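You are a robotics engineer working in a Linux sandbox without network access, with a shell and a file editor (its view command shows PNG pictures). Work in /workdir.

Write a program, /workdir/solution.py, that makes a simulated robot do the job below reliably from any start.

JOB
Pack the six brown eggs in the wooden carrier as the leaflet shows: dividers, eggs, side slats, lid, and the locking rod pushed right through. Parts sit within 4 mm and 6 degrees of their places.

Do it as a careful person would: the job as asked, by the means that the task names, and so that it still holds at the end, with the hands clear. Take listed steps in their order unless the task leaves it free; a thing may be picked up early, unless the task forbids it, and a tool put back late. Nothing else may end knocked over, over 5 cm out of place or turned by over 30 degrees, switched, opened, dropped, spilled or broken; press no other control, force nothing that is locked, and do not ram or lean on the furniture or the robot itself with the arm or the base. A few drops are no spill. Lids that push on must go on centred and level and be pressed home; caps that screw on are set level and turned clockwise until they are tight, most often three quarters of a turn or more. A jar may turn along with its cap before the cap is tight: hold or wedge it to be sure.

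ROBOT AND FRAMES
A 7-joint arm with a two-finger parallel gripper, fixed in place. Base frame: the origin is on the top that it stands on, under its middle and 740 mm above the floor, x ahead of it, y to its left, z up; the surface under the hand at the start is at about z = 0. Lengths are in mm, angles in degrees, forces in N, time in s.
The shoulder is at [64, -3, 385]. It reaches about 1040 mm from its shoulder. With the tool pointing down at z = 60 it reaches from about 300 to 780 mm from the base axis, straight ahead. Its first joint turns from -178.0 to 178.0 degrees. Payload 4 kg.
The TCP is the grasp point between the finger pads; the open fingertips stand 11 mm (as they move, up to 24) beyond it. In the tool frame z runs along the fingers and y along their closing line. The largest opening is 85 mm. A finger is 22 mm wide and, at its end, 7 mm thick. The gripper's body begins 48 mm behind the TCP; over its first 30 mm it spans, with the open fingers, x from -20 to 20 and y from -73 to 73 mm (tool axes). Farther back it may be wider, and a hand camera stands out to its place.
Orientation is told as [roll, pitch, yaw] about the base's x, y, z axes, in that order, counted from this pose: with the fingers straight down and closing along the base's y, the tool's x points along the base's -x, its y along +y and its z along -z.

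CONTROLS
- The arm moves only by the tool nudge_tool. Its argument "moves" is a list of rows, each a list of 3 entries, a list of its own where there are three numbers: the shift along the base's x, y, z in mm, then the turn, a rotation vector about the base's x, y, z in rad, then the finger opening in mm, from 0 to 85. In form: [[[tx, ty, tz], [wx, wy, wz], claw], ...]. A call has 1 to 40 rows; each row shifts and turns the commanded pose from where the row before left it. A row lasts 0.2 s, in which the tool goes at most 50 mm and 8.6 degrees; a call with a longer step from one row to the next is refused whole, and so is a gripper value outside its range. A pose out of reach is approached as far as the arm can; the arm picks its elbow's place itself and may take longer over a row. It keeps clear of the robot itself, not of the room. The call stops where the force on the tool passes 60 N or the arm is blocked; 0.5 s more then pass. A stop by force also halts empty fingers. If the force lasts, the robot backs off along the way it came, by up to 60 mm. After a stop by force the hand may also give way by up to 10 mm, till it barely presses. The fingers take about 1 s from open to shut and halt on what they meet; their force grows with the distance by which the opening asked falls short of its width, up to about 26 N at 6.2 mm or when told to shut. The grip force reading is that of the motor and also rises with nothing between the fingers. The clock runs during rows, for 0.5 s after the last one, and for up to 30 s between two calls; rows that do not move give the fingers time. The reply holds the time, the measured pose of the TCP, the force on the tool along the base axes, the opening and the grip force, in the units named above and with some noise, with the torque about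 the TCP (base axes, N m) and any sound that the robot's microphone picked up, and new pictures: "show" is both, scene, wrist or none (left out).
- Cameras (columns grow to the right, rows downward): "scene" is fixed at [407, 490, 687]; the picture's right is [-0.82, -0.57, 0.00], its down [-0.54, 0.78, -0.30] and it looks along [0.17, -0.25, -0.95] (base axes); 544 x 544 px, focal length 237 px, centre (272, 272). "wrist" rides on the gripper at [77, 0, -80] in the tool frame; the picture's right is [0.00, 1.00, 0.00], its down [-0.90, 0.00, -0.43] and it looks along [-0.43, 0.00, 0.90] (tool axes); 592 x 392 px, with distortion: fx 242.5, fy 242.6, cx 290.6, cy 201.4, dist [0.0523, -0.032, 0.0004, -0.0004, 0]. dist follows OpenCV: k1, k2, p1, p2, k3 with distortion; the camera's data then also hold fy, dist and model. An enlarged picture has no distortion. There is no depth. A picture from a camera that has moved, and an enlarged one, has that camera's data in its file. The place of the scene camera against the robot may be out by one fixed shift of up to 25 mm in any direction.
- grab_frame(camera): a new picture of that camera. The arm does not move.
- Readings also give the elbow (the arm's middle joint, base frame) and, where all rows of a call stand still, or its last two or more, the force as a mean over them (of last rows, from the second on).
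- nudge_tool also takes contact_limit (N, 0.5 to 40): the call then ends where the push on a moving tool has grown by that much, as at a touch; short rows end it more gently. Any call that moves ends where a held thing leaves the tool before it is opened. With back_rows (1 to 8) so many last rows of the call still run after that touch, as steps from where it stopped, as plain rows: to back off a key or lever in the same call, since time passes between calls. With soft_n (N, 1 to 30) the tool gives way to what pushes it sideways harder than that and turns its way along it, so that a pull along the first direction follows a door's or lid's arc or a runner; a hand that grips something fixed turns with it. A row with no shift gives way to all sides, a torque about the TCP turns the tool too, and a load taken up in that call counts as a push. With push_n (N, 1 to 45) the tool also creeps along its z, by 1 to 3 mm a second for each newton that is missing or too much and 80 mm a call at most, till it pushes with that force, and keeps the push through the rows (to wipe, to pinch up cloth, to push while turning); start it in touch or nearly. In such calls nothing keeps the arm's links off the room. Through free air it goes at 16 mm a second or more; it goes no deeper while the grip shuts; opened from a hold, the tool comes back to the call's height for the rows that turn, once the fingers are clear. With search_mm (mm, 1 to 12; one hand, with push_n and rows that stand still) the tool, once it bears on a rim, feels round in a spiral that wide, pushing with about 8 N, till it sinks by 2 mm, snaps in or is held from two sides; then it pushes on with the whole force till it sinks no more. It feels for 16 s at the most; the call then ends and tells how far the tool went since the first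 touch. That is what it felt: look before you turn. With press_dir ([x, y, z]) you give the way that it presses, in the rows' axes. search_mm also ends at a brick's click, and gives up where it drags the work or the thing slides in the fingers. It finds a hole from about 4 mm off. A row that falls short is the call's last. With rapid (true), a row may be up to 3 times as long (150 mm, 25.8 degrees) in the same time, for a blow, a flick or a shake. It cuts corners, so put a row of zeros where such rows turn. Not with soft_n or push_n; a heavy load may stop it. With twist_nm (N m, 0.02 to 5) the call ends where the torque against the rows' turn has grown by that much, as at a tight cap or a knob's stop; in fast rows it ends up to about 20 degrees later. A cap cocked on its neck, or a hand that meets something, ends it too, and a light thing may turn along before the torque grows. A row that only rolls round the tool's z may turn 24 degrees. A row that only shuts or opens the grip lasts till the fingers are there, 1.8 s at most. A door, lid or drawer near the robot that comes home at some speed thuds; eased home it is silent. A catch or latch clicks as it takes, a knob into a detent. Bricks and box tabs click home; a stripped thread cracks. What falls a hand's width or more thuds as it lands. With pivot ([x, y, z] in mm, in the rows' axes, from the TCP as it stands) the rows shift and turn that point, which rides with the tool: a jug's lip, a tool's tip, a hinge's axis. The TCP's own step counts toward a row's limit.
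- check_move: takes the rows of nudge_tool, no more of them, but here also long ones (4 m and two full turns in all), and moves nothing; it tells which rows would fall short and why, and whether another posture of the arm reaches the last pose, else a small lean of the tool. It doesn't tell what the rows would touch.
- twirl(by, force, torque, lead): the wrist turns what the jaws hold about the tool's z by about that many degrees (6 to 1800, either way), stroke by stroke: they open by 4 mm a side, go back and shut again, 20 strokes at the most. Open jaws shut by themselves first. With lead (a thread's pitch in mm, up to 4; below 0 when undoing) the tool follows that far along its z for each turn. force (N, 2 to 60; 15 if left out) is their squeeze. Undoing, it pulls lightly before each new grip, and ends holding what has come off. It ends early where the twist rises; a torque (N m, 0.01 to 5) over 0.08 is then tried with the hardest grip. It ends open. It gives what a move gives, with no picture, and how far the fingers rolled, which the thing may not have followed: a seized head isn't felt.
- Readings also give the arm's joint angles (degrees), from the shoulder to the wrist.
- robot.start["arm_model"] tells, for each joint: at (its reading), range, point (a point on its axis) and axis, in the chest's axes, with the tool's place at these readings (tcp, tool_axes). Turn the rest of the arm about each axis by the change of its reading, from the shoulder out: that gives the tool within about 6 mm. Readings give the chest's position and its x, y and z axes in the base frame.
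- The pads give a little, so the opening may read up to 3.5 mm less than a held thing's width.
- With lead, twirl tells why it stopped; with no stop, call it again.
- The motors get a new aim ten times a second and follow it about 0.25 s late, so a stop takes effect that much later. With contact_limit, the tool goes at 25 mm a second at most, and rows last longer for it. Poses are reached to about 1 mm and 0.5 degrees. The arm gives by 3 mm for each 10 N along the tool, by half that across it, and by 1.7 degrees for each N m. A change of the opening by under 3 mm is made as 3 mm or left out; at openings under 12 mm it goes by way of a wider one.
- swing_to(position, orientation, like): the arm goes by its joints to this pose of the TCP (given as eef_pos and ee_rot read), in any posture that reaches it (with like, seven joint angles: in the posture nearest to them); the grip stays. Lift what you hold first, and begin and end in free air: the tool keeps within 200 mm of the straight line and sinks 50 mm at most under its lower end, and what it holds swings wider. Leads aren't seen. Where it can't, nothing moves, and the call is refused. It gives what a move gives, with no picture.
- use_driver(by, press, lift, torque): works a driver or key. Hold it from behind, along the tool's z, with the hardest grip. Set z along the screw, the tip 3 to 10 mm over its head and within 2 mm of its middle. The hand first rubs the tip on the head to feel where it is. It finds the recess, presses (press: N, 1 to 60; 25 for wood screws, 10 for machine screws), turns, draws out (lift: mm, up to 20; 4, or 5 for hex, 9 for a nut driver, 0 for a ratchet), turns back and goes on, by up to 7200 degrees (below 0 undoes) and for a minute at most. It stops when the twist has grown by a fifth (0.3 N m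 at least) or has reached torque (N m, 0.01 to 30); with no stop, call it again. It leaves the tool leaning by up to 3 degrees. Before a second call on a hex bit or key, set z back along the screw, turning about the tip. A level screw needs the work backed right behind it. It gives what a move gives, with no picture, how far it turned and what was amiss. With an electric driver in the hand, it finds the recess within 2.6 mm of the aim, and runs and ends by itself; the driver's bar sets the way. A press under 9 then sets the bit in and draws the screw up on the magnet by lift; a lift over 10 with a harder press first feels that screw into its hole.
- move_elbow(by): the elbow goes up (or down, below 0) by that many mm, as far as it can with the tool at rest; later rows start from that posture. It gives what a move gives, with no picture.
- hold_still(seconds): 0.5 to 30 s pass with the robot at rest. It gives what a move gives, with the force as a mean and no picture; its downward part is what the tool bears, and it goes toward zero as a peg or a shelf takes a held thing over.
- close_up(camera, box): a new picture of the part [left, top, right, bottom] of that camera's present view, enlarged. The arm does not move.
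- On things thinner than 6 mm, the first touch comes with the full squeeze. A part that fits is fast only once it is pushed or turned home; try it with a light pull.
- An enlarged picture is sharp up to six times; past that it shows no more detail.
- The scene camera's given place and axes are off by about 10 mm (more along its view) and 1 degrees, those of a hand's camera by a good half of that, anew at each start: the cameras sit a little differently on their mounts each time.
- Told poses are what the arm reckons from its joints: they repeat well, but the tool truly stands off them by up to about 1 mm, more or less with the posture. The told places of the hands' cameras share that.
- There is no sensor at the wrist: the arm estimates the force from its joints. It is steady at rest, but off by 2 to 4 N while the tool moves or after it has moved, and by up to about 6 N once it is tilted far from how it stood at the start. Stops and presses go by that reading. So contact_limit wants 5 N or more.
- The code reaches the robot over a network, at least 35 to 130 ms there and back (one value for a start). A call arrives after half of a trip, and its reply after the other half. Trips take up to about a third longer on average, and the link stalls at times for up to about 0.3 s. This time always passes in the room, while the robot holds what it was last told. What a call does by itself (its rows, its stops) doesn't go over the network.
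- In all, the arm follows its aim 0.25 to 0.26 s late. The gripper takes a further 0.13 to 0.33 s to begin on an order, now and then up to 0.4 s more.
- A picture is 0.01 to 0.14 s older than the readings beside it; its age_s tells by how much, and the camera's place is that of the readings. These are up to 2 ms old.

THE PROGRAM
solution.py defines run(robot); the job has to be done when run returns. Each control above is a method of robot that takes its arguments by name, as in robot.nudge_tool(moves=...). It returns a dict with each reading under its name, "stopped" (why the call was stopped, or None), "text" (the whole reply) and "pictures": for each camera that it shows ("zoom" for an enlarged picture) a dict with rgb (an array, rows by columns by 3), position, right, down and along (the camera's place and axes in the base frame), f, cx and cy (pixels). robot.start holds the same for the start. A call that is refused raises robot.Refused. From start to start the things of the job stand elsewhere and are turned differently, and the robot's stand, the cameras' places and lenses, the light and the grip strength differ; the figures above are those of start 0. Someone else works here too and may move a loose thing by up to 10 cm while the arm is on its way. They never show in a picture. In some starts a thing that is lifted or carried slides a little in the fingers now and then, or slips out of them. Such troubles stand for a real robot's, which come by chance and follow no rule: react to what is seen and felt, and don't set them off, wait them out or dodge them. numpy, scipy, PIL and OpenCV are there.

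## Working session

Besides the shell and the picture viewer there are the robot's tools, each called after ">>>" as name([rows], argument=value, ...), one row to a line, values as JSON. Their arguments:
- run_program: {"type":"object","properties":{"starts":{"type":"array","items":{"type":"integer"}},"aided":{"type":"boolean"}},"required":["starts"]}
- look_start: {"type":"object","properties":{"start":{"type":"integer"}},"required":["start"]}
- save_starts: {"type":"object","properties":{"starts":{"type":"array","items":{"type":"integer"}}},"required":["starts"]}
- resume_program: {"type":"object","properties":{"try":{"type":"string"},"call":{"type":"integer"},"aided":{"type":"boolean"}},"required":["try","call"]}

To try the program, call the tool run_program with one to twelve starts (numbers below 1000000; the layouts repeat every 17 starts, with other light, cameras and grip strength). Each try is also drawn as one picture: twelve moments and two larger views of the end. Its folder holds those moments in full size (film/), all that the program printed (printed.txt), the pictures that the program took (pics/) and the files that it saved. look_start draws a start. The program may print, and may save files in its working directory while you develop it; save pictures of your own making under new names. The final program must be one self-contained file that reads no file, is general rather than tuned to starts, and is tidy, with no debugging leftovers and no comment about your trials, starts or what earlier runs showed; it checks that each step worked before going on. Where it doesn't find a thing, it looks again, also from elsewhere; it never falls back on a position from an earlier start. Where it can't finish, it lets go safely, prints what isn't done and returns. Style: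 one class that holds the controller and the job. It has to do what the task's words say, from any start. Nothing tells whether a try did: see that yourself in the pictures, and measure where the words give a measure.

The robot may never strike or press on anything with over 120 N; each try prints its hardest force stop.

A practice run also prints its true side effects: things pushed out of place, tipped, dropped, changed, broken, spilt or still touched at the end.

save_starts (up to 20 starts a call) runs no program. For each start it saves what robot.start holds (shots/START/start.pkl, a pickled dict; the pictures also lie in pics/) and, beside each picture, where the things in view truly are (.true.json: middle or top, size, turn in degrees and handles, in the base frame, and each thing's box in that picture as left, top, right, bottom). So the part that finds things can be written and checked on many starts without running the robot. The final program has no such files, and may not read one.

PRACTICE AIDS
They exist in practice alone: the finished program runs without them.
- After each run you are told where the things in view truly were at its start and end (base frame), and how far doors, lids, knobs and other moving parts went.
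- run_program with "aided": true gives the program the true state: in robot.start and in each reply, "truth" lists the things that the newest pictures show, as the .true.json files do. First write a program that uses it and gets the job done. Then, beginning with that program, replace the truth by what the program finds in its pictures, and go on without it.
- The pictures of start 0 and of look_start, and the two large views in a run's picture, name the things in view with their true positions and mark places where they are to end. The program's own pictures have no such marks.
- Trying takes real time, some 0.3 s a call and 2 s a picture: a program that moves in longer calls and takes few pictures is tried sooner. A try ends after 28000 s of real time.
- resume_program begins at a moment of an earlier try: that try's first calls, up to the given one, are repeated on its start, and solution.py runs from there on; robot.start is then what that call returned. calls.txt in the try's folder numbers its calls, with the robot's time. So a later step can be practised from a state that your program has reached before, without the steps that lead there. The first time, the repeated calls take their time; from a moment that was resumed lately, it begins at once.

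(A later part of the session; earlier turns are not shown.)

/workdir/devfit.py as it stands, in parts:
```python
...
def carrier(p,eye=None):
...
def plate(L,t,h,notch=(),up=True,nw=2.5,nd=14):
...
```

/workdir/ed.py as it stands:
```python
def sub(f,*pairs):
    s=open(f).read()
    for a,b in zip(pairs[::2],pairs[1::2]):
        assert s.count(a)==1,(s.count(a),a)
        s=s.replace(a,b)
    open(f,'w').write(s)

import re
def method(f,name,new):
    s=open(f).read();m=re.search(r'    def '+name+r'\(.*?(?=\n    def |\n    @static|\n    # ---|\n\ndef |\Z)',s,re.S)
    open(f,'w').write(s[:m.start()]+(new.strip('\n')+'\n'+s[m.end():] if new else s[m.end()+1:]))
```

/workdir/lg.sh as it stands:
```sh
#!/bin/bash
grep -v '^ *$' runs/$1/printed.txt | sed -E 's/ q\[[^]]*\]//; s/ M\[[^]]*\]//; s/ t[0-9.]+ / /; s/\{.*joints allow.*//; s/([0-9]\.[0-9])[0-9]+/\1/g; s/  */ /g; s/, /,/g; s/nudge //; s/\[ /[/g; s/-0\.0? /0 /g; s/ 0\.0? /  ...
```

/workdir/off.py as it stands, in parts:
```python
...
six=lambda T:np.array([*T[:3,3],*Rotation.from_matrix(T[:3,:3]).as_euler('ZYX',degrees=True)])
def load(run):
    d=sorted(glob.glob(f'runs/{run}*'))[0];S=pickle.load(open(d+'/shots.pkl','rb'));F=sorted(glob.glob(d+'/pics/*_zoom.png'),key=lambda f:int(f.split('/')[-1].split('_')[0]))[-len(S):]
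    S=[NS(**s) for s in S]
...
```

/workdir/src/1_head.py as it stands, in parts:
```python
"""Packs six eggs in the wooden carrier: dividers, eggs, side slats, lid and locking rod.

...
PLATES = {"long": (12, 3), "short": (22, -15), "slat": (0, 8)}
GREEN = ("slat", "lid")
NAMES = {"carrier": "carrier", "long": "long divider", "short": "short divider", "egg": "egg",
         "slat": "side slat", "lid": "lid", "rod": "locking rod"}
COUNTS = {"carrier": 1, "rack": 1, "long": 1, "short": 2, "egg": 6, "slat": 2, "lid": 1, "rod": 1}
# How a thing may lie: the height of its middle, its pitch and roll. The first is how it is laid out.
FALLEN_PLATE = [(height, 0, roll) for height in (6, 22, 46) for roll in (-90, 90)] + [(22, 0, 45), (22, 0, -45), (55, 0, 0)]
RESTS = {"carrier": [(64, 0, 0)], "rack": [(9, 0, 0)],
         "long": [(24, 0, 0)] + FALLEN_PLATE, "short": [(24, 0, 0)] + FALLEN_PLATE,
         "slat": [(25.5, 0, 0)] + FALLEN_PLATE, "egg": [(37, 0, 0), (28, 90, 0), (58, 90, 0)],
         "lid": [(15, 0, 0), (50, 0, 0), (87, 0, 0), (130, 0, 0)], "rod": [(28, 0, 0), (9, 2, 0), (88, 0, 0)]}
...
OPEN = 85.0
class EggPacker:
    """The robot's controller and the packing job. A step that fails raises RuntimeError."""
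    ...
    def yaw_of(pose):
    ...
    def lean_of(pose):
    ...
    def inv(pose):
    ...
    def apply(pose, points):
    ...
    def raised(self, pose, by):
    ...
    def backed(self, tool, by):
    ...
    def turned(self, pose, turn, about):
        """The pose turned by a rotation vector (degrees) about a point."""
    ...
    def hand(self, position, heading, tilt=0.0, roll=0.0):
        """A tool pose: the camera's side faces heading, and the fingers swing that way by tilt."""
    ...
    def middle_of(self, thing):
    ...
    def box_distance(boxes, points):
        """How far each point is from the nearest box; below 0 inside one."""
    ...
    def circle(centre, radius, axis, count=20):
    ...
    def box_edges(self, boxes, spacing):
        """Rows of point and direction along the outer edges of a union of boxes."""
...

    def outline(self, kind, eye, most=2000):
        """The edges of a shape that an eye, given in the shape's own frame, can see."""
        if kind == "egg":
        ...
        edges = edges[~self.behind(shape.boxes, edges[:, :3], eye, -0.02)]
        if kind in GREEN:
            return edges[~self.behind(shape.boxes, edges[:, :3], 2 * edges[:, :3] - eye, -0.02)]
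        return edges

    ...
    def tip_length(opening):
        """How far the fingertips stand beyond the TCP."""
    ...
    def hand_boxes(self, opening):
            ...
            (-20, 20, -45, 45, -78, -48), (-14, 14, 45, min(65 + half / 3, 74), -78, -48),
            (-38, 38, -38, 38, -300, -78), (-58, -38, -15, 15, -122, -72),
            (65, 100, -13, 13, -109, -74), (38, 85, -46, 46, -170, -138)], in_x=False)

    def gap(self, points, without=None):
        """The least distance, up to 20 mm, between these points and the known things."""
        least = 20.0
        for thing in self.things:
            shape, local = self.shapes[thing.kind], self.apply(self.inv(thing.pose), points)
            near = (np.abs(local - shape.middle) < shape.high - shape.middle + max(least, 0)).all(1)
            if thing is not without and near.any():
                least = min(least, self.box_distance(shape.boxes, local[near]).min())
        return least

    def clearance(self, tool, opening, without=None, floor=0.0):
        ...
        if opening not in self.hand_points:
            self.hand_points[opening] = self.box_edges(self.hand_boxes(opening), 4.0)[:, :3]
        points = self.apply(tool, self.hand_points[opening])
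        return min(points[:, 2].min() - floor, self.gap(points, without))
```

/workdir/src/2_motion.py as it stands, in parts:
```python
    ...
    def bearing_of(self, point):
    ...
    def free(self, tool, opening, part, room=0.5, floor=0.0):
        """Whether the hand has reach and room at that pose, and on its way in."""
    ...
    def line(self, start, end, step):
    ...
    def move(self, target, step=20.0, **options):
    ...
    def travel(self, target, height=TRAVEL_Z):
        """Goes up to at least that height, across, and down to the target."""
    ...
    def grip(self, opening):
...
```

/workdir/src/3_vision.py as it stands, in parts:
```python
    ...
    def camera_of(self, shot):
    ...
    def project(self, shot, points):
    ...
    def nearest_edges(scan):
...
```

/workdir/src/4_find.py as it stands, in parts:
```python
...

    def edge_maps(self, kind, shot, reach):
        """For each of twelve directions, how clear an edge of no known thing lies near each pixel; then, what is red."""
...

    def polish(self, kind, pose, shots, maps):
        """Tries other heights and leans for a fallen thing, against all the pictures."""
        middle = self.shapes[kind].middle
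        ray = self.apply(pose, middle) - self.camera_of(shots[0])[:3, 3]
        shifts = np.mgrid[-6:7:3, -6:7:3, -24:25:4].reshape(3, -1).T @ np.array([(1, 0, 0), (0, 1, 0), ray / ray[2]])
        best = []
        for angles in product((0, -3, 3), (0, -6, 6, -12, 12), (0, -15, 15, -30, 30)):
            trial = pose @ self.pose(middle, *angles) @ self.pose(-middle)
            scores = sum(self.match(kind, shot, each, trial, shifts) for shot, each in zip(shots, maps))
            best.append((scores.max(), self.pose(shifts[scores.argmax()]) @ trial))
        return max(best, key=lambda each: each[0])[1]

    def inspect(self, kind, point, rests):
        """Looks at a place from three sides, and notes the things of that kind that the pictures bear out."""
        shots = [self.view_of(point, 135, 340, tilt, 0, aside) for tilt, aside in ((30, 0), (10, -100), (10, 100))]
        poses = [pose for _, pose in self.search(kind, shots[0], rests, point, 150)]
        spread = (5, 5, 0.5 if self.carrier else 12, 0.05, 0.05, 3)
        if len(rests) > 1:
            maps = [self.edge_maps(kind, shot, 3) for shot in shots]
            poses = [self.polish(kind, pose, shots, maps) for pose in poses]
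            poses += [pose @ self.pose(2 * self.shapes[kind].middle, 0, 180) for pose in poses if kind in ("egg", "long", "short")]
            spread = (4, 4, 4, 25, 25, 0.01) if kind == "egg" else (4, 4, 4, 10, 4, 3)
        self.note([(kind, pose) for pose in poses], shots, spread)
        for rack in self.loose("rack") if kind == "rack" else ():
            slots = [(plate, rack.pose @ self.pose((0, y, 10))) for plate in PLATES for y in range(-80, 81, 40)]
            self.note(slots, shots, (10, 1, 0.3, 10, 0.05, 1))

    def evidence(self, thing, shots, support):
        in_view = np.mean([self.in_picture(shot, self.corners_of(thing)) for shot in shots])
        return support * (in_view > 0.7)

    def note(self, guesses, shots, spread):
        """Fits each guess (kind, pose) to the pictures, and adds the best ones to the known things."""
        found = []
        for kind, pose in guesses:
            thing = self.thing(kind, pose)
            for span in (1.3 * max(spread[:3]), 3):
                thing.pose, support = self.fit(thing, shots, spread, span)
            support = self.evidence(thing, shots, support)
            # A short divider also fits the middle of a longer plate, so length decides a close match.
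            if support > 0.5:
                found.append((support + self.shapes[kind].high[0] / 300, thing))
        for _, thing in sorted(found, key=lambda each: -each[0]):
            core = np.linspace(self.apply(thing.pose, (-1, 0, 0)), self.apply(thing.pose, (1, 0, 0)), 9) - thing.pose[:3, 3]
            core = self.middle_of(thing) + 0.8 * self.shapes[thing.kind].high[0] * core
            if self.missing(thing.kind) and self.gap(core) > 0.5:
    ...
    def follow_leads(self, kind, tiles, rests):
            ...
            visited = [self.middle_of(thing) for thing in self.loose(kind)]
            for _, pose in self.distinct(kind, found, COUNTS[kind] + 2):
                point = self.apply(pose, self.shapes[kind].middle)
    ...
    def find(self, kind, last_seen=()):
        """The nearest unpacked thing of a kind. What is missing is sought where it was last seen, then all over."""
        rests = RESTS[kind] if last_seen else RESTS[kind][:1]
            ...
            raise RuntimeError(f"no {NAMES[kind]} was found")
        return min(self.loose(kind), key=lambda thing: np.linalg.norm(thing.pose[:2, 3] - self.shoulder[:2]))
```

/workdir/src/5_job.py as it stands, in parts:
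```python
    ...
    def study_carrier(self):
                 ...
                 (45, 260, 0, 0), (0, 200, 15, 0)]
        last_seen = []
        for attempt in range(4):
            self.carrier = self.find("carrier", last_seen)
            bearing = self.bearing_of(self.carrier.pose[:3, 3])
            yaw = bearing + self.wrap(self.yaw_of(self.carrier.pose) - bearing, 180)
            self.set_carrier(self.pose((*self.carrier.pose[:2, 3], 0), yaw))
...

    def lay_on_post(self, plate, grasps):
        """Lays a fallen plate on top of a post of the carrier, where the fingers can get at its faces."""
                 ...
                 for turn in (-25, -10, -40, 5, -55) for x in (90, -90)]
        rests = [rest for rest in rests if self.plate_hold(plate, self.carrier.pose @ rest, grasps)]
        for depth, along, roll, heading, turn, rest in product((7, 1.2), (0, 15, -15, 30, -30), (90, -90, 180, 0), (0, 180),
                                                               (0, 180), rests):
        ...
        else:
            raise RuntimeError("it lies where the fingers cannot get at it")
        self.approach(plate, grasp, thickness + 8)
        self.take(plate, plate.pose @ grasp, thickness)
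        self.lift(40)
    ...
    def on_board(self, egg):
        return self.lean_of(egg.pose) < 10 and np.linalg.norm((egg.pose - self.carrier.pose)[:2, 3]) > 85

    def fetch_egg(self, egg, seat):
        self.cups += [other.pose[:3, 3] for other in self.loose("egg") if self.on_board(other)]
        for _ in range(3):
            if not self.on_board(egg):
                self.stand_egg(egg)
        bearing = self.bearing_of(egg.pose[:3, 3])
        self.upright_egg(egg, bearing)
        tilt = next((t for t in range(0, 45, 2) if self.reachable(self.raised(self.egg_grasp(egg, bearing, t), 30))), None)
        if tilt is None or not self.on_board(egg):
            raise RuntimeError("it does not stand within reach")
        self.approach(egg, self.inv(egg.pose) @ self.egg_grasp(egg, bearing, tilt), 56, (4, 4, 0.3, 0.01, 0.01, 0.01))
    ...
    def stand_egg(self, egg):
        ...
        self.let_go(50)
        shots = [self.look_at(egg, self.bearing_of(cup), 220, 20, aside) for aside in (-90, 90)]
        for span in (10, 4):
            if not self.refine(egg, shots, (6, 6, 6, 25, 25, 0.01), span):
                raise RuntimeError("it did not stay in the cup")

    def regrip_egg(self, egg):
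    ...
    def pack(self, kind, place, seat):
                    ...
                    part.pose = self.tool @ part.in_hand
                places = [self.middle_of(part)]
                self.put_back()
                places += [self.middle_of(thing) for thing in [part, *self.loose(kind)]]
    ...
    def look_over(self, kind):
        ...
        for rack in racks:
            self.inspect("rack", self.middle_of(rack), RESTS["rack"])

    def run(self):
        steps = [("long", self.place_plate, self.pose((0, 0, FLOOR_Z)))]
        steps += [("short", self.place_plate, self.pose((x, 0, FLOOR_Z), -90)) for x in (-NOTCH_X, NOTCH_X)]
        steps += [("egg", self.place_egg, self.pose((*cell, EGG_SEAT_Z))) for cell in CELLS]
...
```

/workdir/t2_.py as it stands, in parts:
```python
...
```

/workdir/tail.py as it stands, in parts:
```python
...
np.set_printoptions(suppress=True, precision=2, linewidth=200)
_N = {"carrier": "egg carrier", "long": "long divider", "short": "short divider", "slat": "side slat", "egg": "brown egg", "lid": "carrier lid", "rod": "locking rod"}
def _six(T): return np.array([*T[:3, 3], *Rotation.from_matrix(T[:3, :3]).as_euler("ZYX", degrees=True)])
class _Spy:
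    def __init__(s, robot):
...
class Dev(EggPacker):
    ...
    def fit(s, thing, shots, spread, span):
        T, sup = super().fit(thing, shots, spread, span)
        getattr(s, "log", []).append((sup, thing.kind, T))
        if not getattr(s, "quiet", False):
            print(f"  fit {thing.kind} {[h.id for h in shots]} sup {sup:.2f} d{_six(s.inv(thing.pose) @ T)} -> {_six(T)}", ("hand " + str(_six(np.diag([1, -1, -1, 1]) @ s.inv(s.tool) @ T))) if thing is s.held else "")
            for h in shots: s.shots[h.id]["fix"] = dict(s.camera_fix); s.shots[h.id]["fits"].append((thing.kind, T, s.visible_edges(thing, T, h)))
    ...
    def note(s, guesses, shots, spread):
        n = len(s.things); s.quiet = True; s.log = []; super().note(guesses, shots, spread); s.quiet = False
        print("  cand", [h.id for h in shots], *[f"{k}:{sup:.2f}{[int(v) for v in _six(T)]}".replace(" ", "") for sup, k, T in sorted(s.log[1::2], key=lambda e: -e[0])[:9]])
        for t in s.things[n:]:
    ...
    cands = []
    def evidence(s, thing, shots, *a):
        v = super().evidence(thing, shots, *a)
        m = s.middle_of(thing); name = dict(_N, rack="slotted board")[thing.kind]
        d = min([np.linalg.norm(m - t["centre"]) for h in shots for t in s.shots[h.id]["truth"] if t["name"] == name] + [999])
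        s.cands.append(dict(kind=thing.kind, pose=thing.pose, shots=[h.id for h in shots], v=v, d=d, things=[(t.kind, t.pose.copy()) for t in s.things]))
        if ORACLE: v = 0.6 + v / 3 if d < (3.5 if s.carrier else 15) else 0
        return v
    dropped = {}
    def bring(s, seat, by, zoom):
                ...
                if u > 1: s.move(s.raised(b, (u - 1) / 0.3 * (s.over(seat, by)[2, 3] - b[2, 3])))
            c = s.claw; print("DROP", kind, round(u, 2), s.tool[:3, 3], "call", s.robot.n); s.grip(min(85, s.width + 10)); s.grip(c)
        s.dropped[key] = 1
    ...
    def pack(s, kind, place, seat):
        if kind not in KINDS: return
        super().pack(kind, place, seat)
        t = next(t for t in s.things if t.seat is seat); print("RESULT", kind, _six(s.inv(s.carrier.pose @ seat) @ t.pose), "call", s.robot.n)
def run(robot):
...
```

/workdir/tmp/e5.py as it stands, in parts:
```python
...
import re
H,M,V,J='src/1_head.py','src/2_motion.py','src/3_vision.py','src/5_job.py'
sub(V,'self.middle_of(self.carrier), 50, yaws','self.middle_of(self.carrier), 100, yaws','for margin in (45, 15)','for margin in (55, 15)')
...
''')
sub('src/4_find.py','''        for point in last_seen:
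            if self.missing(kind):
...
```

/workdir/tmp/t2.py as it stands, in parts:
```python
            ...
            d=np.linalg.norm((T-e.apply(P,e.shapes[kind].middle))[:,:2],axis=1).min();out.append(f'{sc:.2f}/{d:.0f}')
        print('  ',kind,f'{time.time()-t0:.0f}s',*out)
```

View /workdir/tmp/m.jpg

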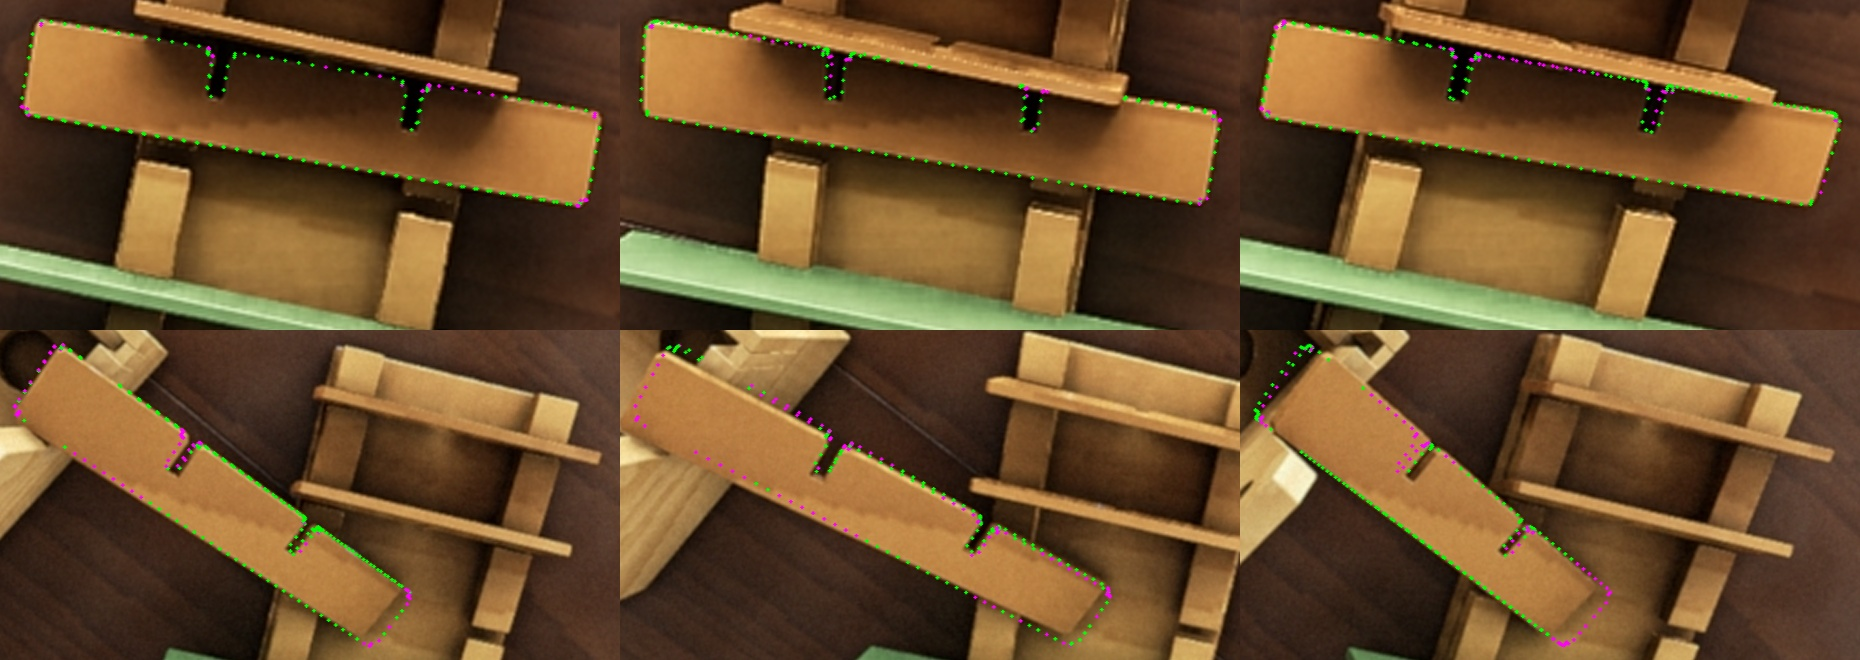

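```bash
cd /workdir && ./lg.sh 015_start15 | grep -B6 "no longer where" | cut -c1-140; python3 - <<'E'
from ed import *
f='src/4_find.py'
method(f,'evidence','''
    def evidence(self, thing, shots):
        """How well the pictures bear out a thing, from 0 to 1: by an outline of its own, and by its colour inside."""
        body = self.apply(thing.pose, self.shapes[thing.kind].body)
        if self.carrier and min(body[:, 2].min(), self.gap(body, thing)) < -1.5:
            return 0.0
        found, inside, expected = [], [], 0
        for shot in shots:
            edges = self.outline(thing.kind, (self.inv(thing.pose) @ self.camera_of(shot))[:3, 3], rim=True)
            expected += len(edges)
            points = self.apply(thing.pose, edges[:, :3])
            others = self.edge_mask(shot, [other for other in self.things if other is not thing], 1.3)
            edges = edges[self.unhidden(shot, points, thing) & ~self.sample(shot, others, points)]
            if len(edges):
                scan = self.scan_edges(thing.kind, edges, thing.pose, shot, 1.5)
                offset, weight, fall = self.nearest_edges(scan)
                found += list((np.abs(offset - self.bloom * fall) < 0.6 + 0.5 * scan.scale) * np.minimum(weight / 0.6, 1))
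            colours = cv2.GaussianBlur(shot.rgb.astype(np.float32), (0, 0), 0.9)
            worth = self.colour_map(thing.kind, colours)
            if thing.kind in PLATES:
                rough = maximum_filter(np.hypot(*np.gradient(np.log(colours.sum(2) + 120))), 5) > 0.06
                worth = worth * (~rough | self.edge_mask(shot, [thing], 4))
            inside += list(self.sample(shot, worth, body[self.unhidden(shot, body, thing)]))
        return sum(found) / max(len(found), 0.35 * expected) * sum(inside) / (len(inside) + 1)
''')
method(f,'note','''
    def note(self, guesses, shots, spread):
        """Fits each guess (kind, pose) to the pictures, and adds the best ones to the known things."""
        found = []
        for kind, pose in guesses:
            thing = self.thing(kind, pose)
            for span in (1.3 * max(spread[:3]), 3):
                thing.pose = self.fit(thing, shots, spread, span)[0]
            # A short divider also fits the middle of a long one, so length decides a close match.
            found.append((self.evidence(thing, shots) * (1 + self.shapes[kind].high[0] / 100), thing))
        for _, thing in sorted(found, key=lambda each: -each[0]):
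            if self.missing(thing.kind) and self.evidence(thing, shots) > LEAST_EVIDENCE[thing.kind]:
                self.things.append(thing)
''')
method(f,'polish','''
    def polish(self, kind, pose, shots, maps):
        """Tries the other depths and leans of a fallen thing that look alike in the first picture, against them all."""
        ray = self.apply(pose, self.shapes[kind].middle) - self.camera_of(shots[0])[:3, 3]
        shifts = np.mgrid[-6:7:3, -6:7:3, -24:25:4].reshape(3, -1).T @ np.array([(1, 0, 0), (0, 1, 0), ray / ray[2]])
        for turns in (product(range(-36, 37, 9), range(-40, 41, 20), [0]), product((0, -4, 4), (0, -8, 8), (0, -2, 2))):
            axes = np.array([np.cross(ray, pose[:3, 0]), pose[:3, 0], ray])
            axes /= np.linalg.norm(axes, axis=1)[:, None]
            best = []
            for turn in turns:
                trial = self.turned(pose, turn @ axes, self.apply(pose, self.shapes[kind].middle))
                scores = sum(self.match(kind, shot, each, trial, shifts) for shot, each in zip(shots, maps))
                best.append((scores.max(), self.pose(shifts[scores.argmax()]) @ trial))
            pose = max(best, key=lambda each: each[0])[1]
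        return pose
''')
sub(f,'''        for thing in self.things:
            edges = self.visible_edges(thing, thing.pose, shot)
            for pixel, depth in zip(*self.project(shot, self.apply(thing.pose, edges[:, :3]))):
                cv2.circle(worth, np.rint(pixel).astype(int), int(2 * shot.f / depth + 1), 0, -1)
''','''        worth[self.edge_mask(shot, self.things, 2)] = 0
''','''    def edge_maps(self''','''    def sample(self, shot, image, points):
        """The image's values where the shot shows these points."""
        columns, rows = np.clip(np.rint(self.project(shot, points)[0]), 0, np.array(image.shape[::-1]) - 1).astype(int).T
        return image[rows, columns]

    def edge_mask(self, shot, things, width):
        """Which pixels lie within width (mm) of an edge of these things."""
        mask = np.zeros(shot.rgb.shape[:2], np.uint8)
        for thing in things:
            edges = self.visible_edges(thing, thing.pose, shot)
            pixels, depths = self.project(shot, self.apply(thing.pose, edges[:, None, :3] + [[-1], [1]] * edges[:, None, 3:]))
            for ends, depth in zip(np.rint(pixels).astype(int).tolist(), depths[:, 0]):
                cv2.line(mask, *ends, 1, int(2 * width * shot.f / depth) + 1)
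        return mask > 0

    def edge_maps(self''','else (4, 4, 4, 10, 4, 3)','else (4, 4, 4, 10, 4, 4)')
h='src/1_head.py'
sub(h,'''    def outline(self, kind, eye, most=2000):
        """The edges of a shape that an eye, given in the shape's own frame, can see."""''','''    def outline(self, kind, eye, most=2000, rim=False):
        """The edges of a shape that an eye, given in the shape's own frame, can see; or only those of its rim."""''','''        if kind in GREEN:
            return edges[''','''        if rim or kind in GREEN:
            return edges[''','''# How a thing may lie''','''LEAST_EVIDENCE = {"carrier": 0.4, "rack": 0.45, "long": 0.5, "short": 0.5, "egg": 0.5, "slat": 0.6, "lid": 0.5, "rod": 0.5}
# How a thing may lie''',
'''FALLEN_PLATE = [(height, 0, roll) for height in (6, 22, 46) for roll in (-90, 90)] + [(22, 0, 45), (22, 0, -45), (55, 0, 0)]''',
'''FALLEN_PLATE = [(4, 0, 90), (22, 0, 90), (46, 0, 90), (75, 0, 90), (40, -24, 90), (40, 24, 90),
                (22, 0, 45), (22, 0, -45), (55, 0, 0)]''',
'''            self.hand_points[opening] = self.box_edges(self.hand_boxes(opening), 4.0)[:, :3]
''','''            boxes = self.hand_boxes(opening)
            grid = np.vstack([list(product(*[np.linspace(*ends, int(np.ptp(ends) / 9) + 2) for ends in box])) for box in boxes])
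            self.hand_points[opening] = np.vstack([self.box_edges(boxes, 4.0)[:, :3], grid[self.box_distance(boxes, grid) > -0.1]])
''')
sub('tail.py','''        s.cands.append(dict(kind=thing.kind, pose=thing.pose, shots=[h.id for h in shots], v=v, d=d, things=[(t.kind, t.pose.copy()) for t in s.things]))
''','''        s.cands.append(dict(kind=thing.kind, pose=thing.pose, shots=[h.id for h in shots], v=v, d=d, things=[(t.kind, t.pose.copy()) for t in s.things]))
        if not s.quiet: print("  evid", thing.kind, round(v, 2)); return v
        if not any(T is thing.pose for _, _, T in s.log): s.log.append((v, thing.kind + "*" * int(d < 3.5), thing.pose))
''','''        getattr(s, "log", []).append((sup, thing.kind, T))
''','','s.log[1::2]','s.log')
E
cat > t_.py <<'E'
# replay inspect calls offline: t_.py RUN [kinds] [ids]
from off import *
N={"carrier": "egg carrier", "long": "long divider", "short": "short divider", "slat": "side slat", "egg": "brown egg", "lid": "carrier lid", "rod": "locking rod","rack":"slotted board"}
def replay(run,ids):
    e,S=load(run);C=pickle.load(open(glob.glob(f'runs/{run}')[0]+'/cands.pkl','rb'));fix=e.camera_fix;first={}
    for c in C: first.setdefault(c['shots'][0],c)
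    for i in ids:
        c=first[i];sh=[S[k] for k in c['shots']];kind=c['kind'];e.things=[e.thing(*t) for t in S[i].things];e.carrier=next((t for t in e.things if t.kind=='carrier'),None)
        e.camera_fix=S[i].fix;it=iter(sh);e.view_of=lambda *a:next(it);e.grip=lambda *a:0;log=[];n=len(e.things)
        def ev(t,s):
            v=EggPacker.evidence(e,t,s);d=min([np.linalg.norm(e.middle_of(t)-x['centre']) for h in sh for x in h.truth if x['name']==N[t.kind]]+[999])
            if not any(o is t for *_,o in log): log.append((v,d,t))
            return v
        e.evidence=ev;t0=time.time();cam=e.camera_of(sh[0]);r=cam[:3,:3]@(0,-.08,1);pt=cam[:3,3]+r*340
        fallen=len([x for x in C if x['shots'][0]==i and abs(x['pose'][2,2])<.9])>0
        e.inspect(kind,pt,RESTS[kind] if fallen else RESTS[kind][:1])
        print(run,i,kind,'fallen'*fallen,f'{time.time()-t0:.0f}s',*[f"{'+'*any(o is t for o in e.things)}{t.kind[:2]}{v:.2f}/{d:.0f}"+(str([int(a) for a in six(t.pose)[4:]]).replace(' ','') if fallen and d<9 else '') for v,d,t in sorted(log,key=lambda l:-l[0])[:12 if kind=='rack' else 7]])
for a in sys.argv[1:]:
    run,ids=a.split(':');replay(run,[int(i) for i in ids.split(',')])
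E
(python3 t_.py 015_start2:9,21,28,31,43,49,64,79,82 015_start15:9,21,45,68,83 > tmp/a.txt 2>&1 &  python3 t_.py 015_start9:9,21,28,31,46,79,87 015_start11:9,21,28,122,125,220 > tmp/b.txt 2>&1; wait); cat tmp/a.txt tmp/b.txt
```

```text
 #179 p[385.7,-113.7,252.2] r[-0.1,10.1,144.3] F[0.3,-0.3,-1.4] w23.9 g0.0 
 #180 swing p[418.6,-163.9,235.3] r[-2.3,13.5,165.1] F[-0.3,0.5,-0.6] w23.9 g0.0 
 #181 swing p[415.6,-202.9,218.4] r[-4.7,16.7,-173.8] F[0.9,-0.2,-1.5] w23.9 g0.0 
 #182 swing p[331.3,-247.0,194.4] r[-7.9,21.7,-143.6] F[1.0,0.4,-0.6] w23.9 g0.1 
 #183 p[331.6,-246.4,170.3] r[-8.0,21.7,-143.6] F[0.0,0.1,0.2] w23.9 g0.0 
 fit short [48] sup 0.4 d[0.1 0 0. 0 0 0 ] -> [353.8 -217.8 9.9 39.1 0 7.5 ] 
Trouble with the short divider: it is no longer where it was.
015_start2 9 carrier  10s +ca0.68/9 ca0.34/58 ca0.30/151 ca0.27/180 ca0.27/39 ca0.26/42 ca0.25/179
015_start2 21 rack  16s +lo0.85/1 +sh0.73/1 +ra0.71/1 +sh0.71/1 sh0.68/41 ra0.48/45 sl0.46/0 ra0.44/79 sl0.35/0 ra0.32/58 lo0.32/40 ra0.30/72
015_start2 28 rack  15s +sl0.77/0 +ra0.71/1 +sh0.69/1 +sh0.69/2 ra0.45/87 ra0.44/41 ra0.41/56 lo0.39/84 ra0.38/85 ra0.32/121 sl0.32/1 ra0.31/154
015_start2 31 long fallen 16s +lo0.70/1[-24,85] lo0.70/1[-24,85] lo0.53/185 lo0.51/1[23,95] lo0.50/1[21,95] lo0.46/57 lo0.42/58
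015_start2 43 long fallen 20s lo0.47/425 lo0.43/412 lo0.43/412 lo0.43/412 lo0.39/424 lo0.39/413 lo0.38/413
015_start2 49 long fallen 20s +lo0.86/1[-24,87] lo0.85/1[-23,91] lo0.79/1[-23,94] lo0.79/1[-23,94] lo0.65/1[23,86] lo0.65/0[23,86] lo0.64/0[23,87]
015_start2 64 long fallen 18s +lo0.72/197 lo0.71/198 lo0.57/178 lo0.56/179 lo0.31/183 lo0.27/183 lo0.00/206
015_start2 79 long fallen 21s +lo0.85/1[-24,86] lo0.85/1[-24,86] lo0.84/1[-23,88] lo0.83/1[-24,89] lo0.68/1[23,87] lo0.68/1[23,88] lo0.67/1[23,87]
015_start2 82 long fallen 20s +lo0.58/194 lo0.57/194 lo0.50/187 lo0.47/187 lo0.34/202 lo0.30/187 lo0.25/183
015_start15 9 carrier  9s +ca0.64/5 ca0.26/55 ca0.25/177 ca0.23/33 ca0.22/18 ca0.19/113 ca0.17/152
015_start15 21 rack  11s +lo0.88/0 +sh0.72/1 +ra0.72/1 +sh0.68/1 sh0.68/41 ra0.51/57 sl0.49/1 ra0.43/157 ra0.42/79 ra0.39/74 sl0.38/0 ra0.37/107
015_start15 45 rack  6s +sh0.74/4 +ra0.55/6 +sh0.53/2 ra0.43/74 ra0.42/34 ra0.41/47 ra0.41/80 ra0.31/146 lo0.29/340 ra0.28/50 ra0.26/57 sh0.22/37
015_start15 68 rack  7s +ra0.57/6 ra0.45/40 ra0.44/80 ra0.42/46 ra0.39/74 ra0.31/153 sh0.27/278 sh0.19/265 ra0.15/103 sh0.14/256 lo0.13/317 ra0.11/109
015_start15 83 short fallen 10s +sh0.84/1[0,-90] sh0.83/1[0,92] sh0.83/1[0,-92] sh0.82/1[0,92] sh0.72/1[0,-87] sh0.71/1[0,87] sh0.71/1[0,87]
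015_start9 9 carrier  11s +ca0.61/9 ca0.31/55 ca0.26/32 ca0.25/68 ca0.22/178 ca0.19/113 ca0.18/178
015_start9 21 rack  15s +lo0.87/1 +sh0.86/0 +sh0.73/0 sh0.70/41 +ra0.68/0 ra0.56/62 sl0.48/1 ra0.45/37 ra0.40/94 lo0.33/80 sl0.29/1 lo0.28/40
015_start9 28 rack  15s +sh0.62/2 +ra0.53/5 +sh0.50/35 ra0.48/63 ra0.40/40 ra0.39/45 ra0.36/96 ra0.33/103 lo0.26/61 ra0.22/51 ra0.20/151 ra0.18/61
015_start9 31 long fallen 15s lo0.36/290 lo0.34/236 lo0.32/235 lo0.00/228 lo0.00/232 lo0.00/304 lo0.00/299
015_start9 46 long fallen 17s lo0.19/582 lo0.17/582 lo0.00/504 lo0.00/587 lo0.00/585 lo0.00/546 lo0.00/566
015_start9 79 long fallen 20s +lo0.75/1[0,93] lo0.74/1[0,93] lo0.72/1[0,-93] lo0.57/0[0,-85] lo0.55/0[0,85] lo0.54/0[0,82] lo0.51/5[6,94]
015_start9 87 long fallen 19s +lo0.75/0[0,93] lo0.75/0[0,94] lo0.72/0[0,-94] lo0.59/0[0,86] lo0.58/0[0,-85] lo0.56/0[0,82] lo0.55/1[-1,86]
015_start11 9 carrier  8s +ca0.64/8 ca0.33/65 ca0.28/51 ca0.25/161 ca0.24/22 ca0.24/102 ca0.20/38
015_start11 21 rack  13s +lo0.85/0 +sh0.73/1 +sh0.69/1 +ra0.67/0 sh0.66/40 ra0.44/46 sl0.43/1 ra0.42/77 sl0.36/0 ra0.32/57 lo0.32/40 lo0.31/81
015_start11 28 rack  11s +lo0.85/1 +sh0.74/1 +sh0.71/0 sh0.67/40 +ra0.65/0 ra0.46/46 sl0.41/1 ra0.41/80 ra0.36/57 sl0.33/0 lo0.33/80 lo0.31/40
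015_start11 122 egg fallen 8s eg0.00/2[1,-13] eg0.00/8[88,0] eg0.00/4[19,0] eg0.00/3[16,-8] eg0.00/6[73,1] eg0.00/7[59,63] eg0.00/8[76,43]
015_start11 125 egg fallen 10s +eg0.80/6[-1,-179] eg0.76/1[1,-1] eg0.74/7[-19,177] +eg0.69/6[0,-178] eg0.68/8[21,-173] eg0.68/8[27,-174] eg0.68/5[-19,-4]
015_start11 220 egg fallen 9s +eg0.93/1[13,-5] eg0.92/1[-17,0] eg0.88/1[-21,0] eg0.76/4[41,-17] eg0.75/3[39,-8] eg0.75/4[34,-26] eg0.74/4[-25,-174]
```

```bash
cd /workdir && python3 - <<'E'
from ed import *
f='src/4_find.py'
sub(f,'            if thing.kind in PLATES:\n                rough','            if thing.kind in DIVIDERS:\n                rough')
sub('src/1_head.py','GREEN = ("slat", "lid")','DIVIDERS, GREEN = ("long", "short"), ("slat", "lid")',
 '(-38, 38, -38, 38, -300, -78), ','(-38, 38, -38, 38, -170, -78), (-48, 48, -48, 48, -330, -170),\n            ')
method(f,'polish','''
    def polish(self, kind, pose, shots, maps, fallen):
        """Tries the poses that look much alike in the first picture against them all."""
        ray = self.apply(pose, self.shapes[kind].middle) - self.camera_of(shots[0])[:3, 3] if fallen else np.eye(3)[2]
        grid = np.mgrid[-6:7:3, -6:7:3, -24:25:4] if fallen else np.mgrid[-24:25:3, -24:25:3, 0:1]
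        shifts = grid.reshape(3, -1).T @ np.array([(1, 0, 0), (0, 1, 0), ray / ray[2]])
        rounds = [product(range(-36, 37, 9), range(-40, 41, 20), [0]), product((0, -4, 4), (0, -8, 8), (0, -2, 2))]
        for turns in rounds if fallen else [product([0], [0], (0, -1.5, 1.5, -3, 3))]:
            axes = np.array([np.cross(ray, pose[:3, 0]), pose[:3, 0], ray])
            axes /= np.linalg.norm(axes, axis=1)[:, None]
            best = []
            for turn in turns:
                trial = self.turned(pose, turn @ axes, self.apply(pose, self.shapes[kind].middle))
                scores = sum(self.match(kind, shot, each, trial, shifts) for shot, each in zip(shots, maps))
                best.append((scores.max(), self.pose(shifts[scores.argmax()]) @ trial))
            pose = max(best, key=lambda each: each[0])[1]
        return pose
''')
method(f,'inspect','''
    def inspect(self, kind, point, rests):
        """Looks at a place from three sides, and notes the things of that kind that the pictures bear out."""
        if not self.held:
            self.grip(OPEN)
        shots = [self.view_of(point, 135, 340, tilt, 0, aside) for tilt, aside in ((30, 0), (10, -100), (10, 100))]
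        maps, fallen = [self.edge_maps(kind, shot, 3) for shot in shots], len(rests) > 1
        poses = [self.polish(kind, pose, shots, maps, fallen) for _, pose in self.search(kind, shots[0], rests, point, 150)]
        spread = (5, 5, 0.5 if self.carrier else 12, 0.05, 0.05, 3)
        if fallen:
            poses += [self.upended(kind, pose) for pose in poses if kind in DIVIDERS or kind == "egg" and pose[2, 2] < 0.6]
            spread = (4, 4, 4, 25, 25, 0.01) if kind == "egg" else (4, 4, 4, 10, 4, 4)
        self.note([(kind, pose) for pose in poses], shots, spread)
        for rack in self.loose("rack") if kind == "rack" else ():
            slots = [(plate, rack.pose @ self.pose((0, y, 10))) for plate in PLATES for y in range(-80, 81, 40)]
            self.note(slots, shots, (10, 1, 0.3, 10, 0.05, 1))

    def upended(self, kind, pose):
        return pose @ self.pose(2 * self.shapes[kind].middle, 0, 180)
''')
sub('t_.py',"        e.camera_fix=S[i].fix;","""        for x in S[i].truth:
            if x['name']=='locking rod' and kind in DIVIDERS:
                e.things.append(max([e.thing('rod',e.fit(e.thing('rod',e.pose(x['centre'],x['yaw']+a)),sh,(3,3,1,.01,.1,1),4)[0]) for a in (90,-90)],key=lambda r:EggPacker.evidence(e,r,sh)))
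        e.camera_fix=S[i].fix;""")
E
(python3 t_.py 015_start2:9,28,64,82 015_start15:21,45,68 > tmp/a.txt 2>&1 &  python3 t_.py 015_start9:9,28,84,92 015_start11:21,125 015_start2:67 > tmp/b.txt 2>&1; wait); cat tmp/a.txt tmp/b.txt
```

```text
015_start2 9 carrier  9s +ca0.68/9 ca0.68/9 ca0.34/58 ca0.29/180 ca0.28/180 ca0.25/41 ca0.25/179
015_start2 28 rack  14s +sl1.00/1 +sl0.99/0 +ra0.71/1 +sh0.69/2 +sh0.68/1 ra0.52/62 ra0.44/41 ra0.41/81 ra0.41/56 lo0.39/84 ra0.32/121 ra0.31/154
015_start2 64 long fallen 18s lo0.49/210 lo0.48/228 lo0.00/208 lo0.00/211 lo0.00/231 lo0.00/207 lo0.00/172
015_start2 82 long fallen 17s lo0.50/210 lo0.37/210 lo0.00/205 lo0.00/210 lo0.00/226 lo0.00/223 lo0.00/187
015_start15 21 rack  13s +sl0.98/0 +sl0.97/1 +lo0.88/0 +ra0.72/1 +sh0.72/1 +sh0.69/0 sh0.68/41 ra0.50/63 ra0.49/39 ra0.39/81 ra0.34/154 ra0.30/98
015_start15 45 rack  12s +sl1.00/1 +sl0.97/1 +ra0.75/0 ra0.75/0 +sh0.69/0 +sh0.66/2 ra0.50/40 ra0.47/55 ra0.44/40 ra0.41/80 ra0.31/146 lo0.30/349
015_start15 68 rack  12s +sl0.99/1 +sl0.97/0 +ra0.79/0 ra0.79/0 ra0.51/40 ra0.44/40 ra0.44/80 ra0.31/153 sh0.15/266 ra0.14/103 ra0.14/112 sh0.12/257
015_start9 9 carrier  10s +ca0.61/9 ca0.61/9 ca0.32/55 ca0.27/37 ca0.24/160 ca0.19/46 ca0.19/118
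015_start9 28 rack  14s +sl0.98/1 +sl0.98/1 +sh0.83/0 +sh0.75/0 +ra0.66/1 ra0.47/63 ra0.44/40 ra0.39/40 ra0.36/80 ra0.36/80 lo0.34/20 lo0.31/60
015_start9 84 rack  11s +sl0.98/1 +sl0.95/1 +sh0.79/0 +sh0.69/1 +ra0.65/1 ra0.47/63 ra0.45/23 ra0.44/40 sh0.43/37 ra0.37/80 lo0.34/19 lo0.32/59
015_start9 92 rack  12s +sl0.98/1 +sl0.97/1 +sh0.78/0 +sh0.73/1 +ra0.65/1 ra0.65/1 ra0.65/1 ra0.46/63 ra0.46/63 ra0.36/80 lo0.33/19 ra0.30/154
015_start11 21 rack  13s +sl1.00/1 +sl1.00/0 +lo0.85/0 +sh0.73/1 +sh0.68/1 +ra0.67/0 sh0.67/40 ra0.44/40 ra0.44/40 lo0.33/40 ra0.32/57 ra0.32/63
015_start11 125 egg fallen 10s +eg0.76/1[1,-1] eg0.68/8[21,-173] eg0.68/8[27,-174] eg0.68/5[-19,-4] eg0.68/6[-20,-5] eg0.66/5[18,1] +eg0.66/1[0,0]
015_start2 67 long fallen 20s lo0.41/205 lo0.32/205 lo0.00/203 lo0.00/237 lo0.00/187 lo0.00/227 lo0.00/200
```

```bash
cd /workdir && python3 - <<'E'
from ed import *
f='src/4_find.py';j='src/5_job.py'
sub('src/1_head.py','"rack": 0.45, "long": 0.5, "short": 0.5,','"rack": 0.53, "long": 0.55, "short": 0.55,')
sub(f,'''        return min(self.loose(kind), key=lambda thing: np.linalg.norm(thing.pose[:2, 3] - self.shoulder[:2]))
''','''        return min(self.loose(kind), key=lambda thing: (not self.in_carrier(thing), self.lean_of(thing.pose) > 20,
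                                                        np.linalg.norm(thing.pose[:2, 3] - self.shoulder[:2])))

    def in_carrier(self, thing):
        return bool(self.carrier) and (abs(self.apply(self.inv(self.carrier.pose), self.middle_of(thing))[:2]) < (95, 70)).all()
''','"""The nearest unpacked thing of a kind. What is missing is sought where it was last seen, then all over."""',
'''"""The unpacked thing of a kind to take next: one that lies in the carrier, else the nearest upright one.

        What is missing is sought where it was last seen, then all over the table.
        """''','COUNTS[kind] + 2)','COUNTS[kind] + 3)')
sub(j,'''        last_seen = []
        for _ in range(7):
            part = self.find(kind, last_seen)
''','''        last_seen = []
        for _ in range(10):
            part = self.find(kind, last_seen)
            start = self.middle_of(part)
''','''                places = [self.middle_of(part)]
''','''                places = [self.middle_of(part), start]
''','''            self.inspect("rack", self.middle_of(rack), RESTS["rack"])
''','''            self.inspect("rack", self.middle_of(rack), RESTS["rack"])
            # A thing that is known is not mistaken for a fallen plate.
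            for other in ("rod", "lid", "egg"):
                self.follow_leads(other, self.tiles, RESTS[other][:1])
''','''        else:
            raise RuntimeError("it lies where the fingers cannot get at it")
        self.approach(plate''','''        else:
            self.drag(plate)
            raise RuntimeError("it lay where the fingers could not get at it")
        self.approach(plate''','''    def lay_on_post(self''','''    def drag(self, plate):
        """Draws a fallen plate toward free room, with the fingertips pressing lightly on it."""
        shape, yaw = self.shapes[plate.kind], self.yaw_of(plate.pose)
        above = self.apply(self.raised(plate.pose, 6), shape.body)
        shifts = [14 * self.pose(yaw=yaw + turn)[:3, 0] for turn in (90, -90, 45, -45, 135, -135, 0, 180)]
        shift = max(shifts, key=lambda each: sum(min(self.gap(above + k * each, plate), 6) for k in (0.5, 1, 1.5, 2)))
        tools = (self.backed(self.hand(self.apply(plate.pose, shape.middle + (along, 0, 0)), yaw + turn), self.tip_length(20))
                 for along, turn in product((0, 15, -15, 30, -30), (90, -90, 0, 180)))
        tool = next((each for each in tools if self.free(self.raised(each, 3), 20, plate, -1)), None)
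        if tool is not None:
            self.grip(20)
            self.travel(self.raised(tool, 30))
            self.move(tool, 2, contact_limit=6)
            self.move(self.pose(shift) @ self.command, 1.5, push_n=7)
            self.move(self.raised(self.command, 40))

    def lay_on_post(self''','(0, 15, -15, 30, -30), (90, -90, 180, 0)','places, (90, -90, 180, 0)',
'''        rests = [rest for rest in rests if''','''        places = [along for along in (0, 15, -15, 30, -30, 45, -45, 70, -70) if abs(along) < self.shapes[plate.kind].high[0] - 9]
        rests = [rest for rest in rests if''',
'''        return self.lean_of(egg.pose) < 10 and np.linalg.norm((egg.pose - self.carrier.pose)[:2, 3]) > 85
''','''        return self.lean_of(egg.pose) < 10 and not self.in_carrier(egg)

    def study_egg(self, egg):
        """Looks closely at an egg from two sides, which also tells its point from its blunt end."""
        shots = [self.look_at(egg, self.bearing_of(egg.pose[:3, 3]), 220, 20, aside) for aside in (-90, 90)]
        fits = []
        for egg.pose in (egg.pose, self.upended("egg", egg.pose)):
            for span in (10, 4):
                egg.pose, support = self.fit(egg, shots, (6, 6, 6, 25, 25, 0.01), span)
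            fits.append((support + 0.03 * egg.pose[2, 2], egg.pose))
        support, egg.pose = max(fits, key=lambda each: each[0])
        if support < 0.45:
            raise RuntimeError("it has rolled away")
''','''        for _ in range(3):
            if not self.on_board(egg):
                self.stand_egg(egg)
''','''        if not self.on_board(egg):
            self.study_egg(egg)
        for _ in range(4):
            if not self.on_board(egg):
                self.stand_egg(egg)
                self.study_egg(egg)
''','''        shots = [self.look_at(egg, self.bearing_of(cup), 220, 20, aside) for aside in (-90, 90)]
        for span in (10, 4):
            if not self.refine(egg, shots, (6, 6, 6, 25, 25, 0.01), span):
                raise RuntimeError("it did not stay in the cup")
''','')
sub('tail.py','''        super().pack(kind, place, seat)
''','''        try: super().pack(kind, place, seat)
        except RuntimeError as e:
            if not DROPS: raise
            print("FAILED", kind, e); s.put_back(); s.forget([t for t in s.loose(kind) if s.lean_of(t.pose) > 20]); COUNTS[kind] -= 1; return
''','''sup {sup:.2f} d{''','''{_who()} sup {sup:.2f} ev {EggPacker.evidence(s, _moved(s, thing, T), shots) if _who() in ("approach", "check_seated", "see_rod") else 0:.2f}{_moved(s, thing, T0) and ""} d{''','''        T, sup = super().fit(thing, shots, spread, span)
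''','''        T0 = thing.pose; T, sup = super().fit(thing, shots, spread, span)
''','class _Spy:','''def _moved(s, t, T): t.pose = T; return t
def _who(): return [f.name for f in _tb.extract_stack() if f.name not in ("fit", "refine", "_who")][-1]
class _Spy:''','''s.grip(min(85, s.width + 10)); s.grip(c)''','''s.grip(min(85, s.width + 10)); s.grip(c); raise RuntimeError("dropped")''')
E
cat > var.py <<'E'
KINDS = ("long", "short", "egg", "slat", "lid", "rod")
ORACLE = False
SEED = 0
DROPS = {}
E
./mk.sh tail.py var.py; cat tmp/t5.py; cp tmp/t5.py t2_.py; time python3 t2_.py | tail -20
```

```text
from off import *
e,S=load('012_start9');setup(e,S[20]);e.things=[t for t in e.things if t.kind in('stand','carrier')]
for cp in (e.carrier.pose,e.pose((480,89,0),71),e.pose((544,83,0),24)):
  e.carrier.pose=cp
  for kind,seat in (('long',e.pose((0,0,FLOOR_Z))),('short',e.pose((-29,0,FLOOR_Z),-90)),('slat',e.pose((0,GROOVE_Y,41)))):
    p=e.thing(kind,np.eye(4));t0=time.time();G=e.plate_grasps(p,seat);t1=time.time()
    d=lambda g:(round(e.backed(g,-e.tip_length(4))[0,3]),round(np.degrees(np.arcsin(g[0,2]))))
    middle=e.shapes[kind].middle;side=e.bearing_of(cp[:3,3])-e.yaw_of(cp)
    R=[e.plate_hold(p,cp@e.pose((x, 0, POST_Z + 2.2), side + turn, 0, 90) @ e.pose(-middle),G) for turn in (-25, -10, -40, 5, -55) for x in (90, -90)]
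    print(kind,len(G),d(G[0]),round(t1-t0,1),round(time.time()-t1,1),[r and d(r[1]) for r in R]);r=next(r for r in R if r);print('    ',e.posture(r[0]@r[1]))
long 95 (3, 12) 1.6 1.4 [(27, 12), (27, 12), (27, 12), (27, 12), (33, 0), (33, 12), (21, 6), (21, 12), (33, -6), (33, 0)]
     [-26.52  82.37   0.    88.42 -67.37  93.56 -98.51]
short 55 (-15, 22) 1.1 0.6 [(-27, 22), (-21, 22), (-21, 22), (-15, 34), (-33, 22), (-27, 13), (-15, 34), (-15, 34), (-33, 22), (-33, 22)]
     [ -22.78   87.23    0.     63.71  -64.01  103.68 -115.91]
slat 277 (8, 0) 1.1 3.0 [(26, 12), (20, -12), (20, 0), (20, 0), (32, -3), (26, -6), (20, 0), (20, 0), (38, -3), (38, 0)]
     [-26.68  82.4    0.    88.17 -67.23  93.67 -98.71]
long 95 (3, 12) 1.6 2.3 [(51, 3), (33, 0), (33, 0), (33, 0), (45, 3), (33, 0), (33, 0), (27, -3), (33, 0), (33, 12)]
     [-20.83  81.9    0.    94.55 -85.22  90.3   86.46]
short 51 (-15, 22) 0.9 1.3 [(-33, 25), (-33, 22), (-33, 19), (-27, 22), (39, 1), (-33, 22), (-33, 4), (-21, 22), (39, 1), (-27, 22)]
     [ -15.87   87.25    0.     63.66  -65.23  103.12 -116.2 ]
slat 312 (8, 0) 1.3 5.4 [(32, -15), (38, 0), (32, -12), (26, -12), (38, -6), (38, 0), (32, 0), (26, 0), (38, 0), (20, -21)]
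     [-18.53  84.09   0.    77.23 -70.5   96.44  72.43]
long 95 (3, 12) 1.7 1.2 [(27, 12), (27, 12), (21, 12), (21, 12), (33, 21), (33, 12), (21, -6), (21, 6), (33, 0), (33, 0)]
     [ -21.29   86.34    0.     67.15  -73.77   97.93 -115.37]
short 55 (-15, 22) 1.0 0.5 [(-21, 16), (-15, 34), (-15, 34), (-15, 34), (-27, 31), (-21, 22), (-15, 34), (-15, 34), (-33, 22), (-33, 22)]
     [-22.8   81.85   0.   100.2   81.54 -90.3  -87.98]
slat 312 (8, 0) 1.3 2.7 [(26, 3), (20, -3), (20, 0), (20, 0), (32, 0), (26, 0), (20, -3), (20, 0), (32, -12), (32, -3)]
     [ -22.82   83.73    0.     79.18  -79.91   93.08 -106.82]
real	0m32.821s
user	0m32.312s
sys	0m0.342s
```

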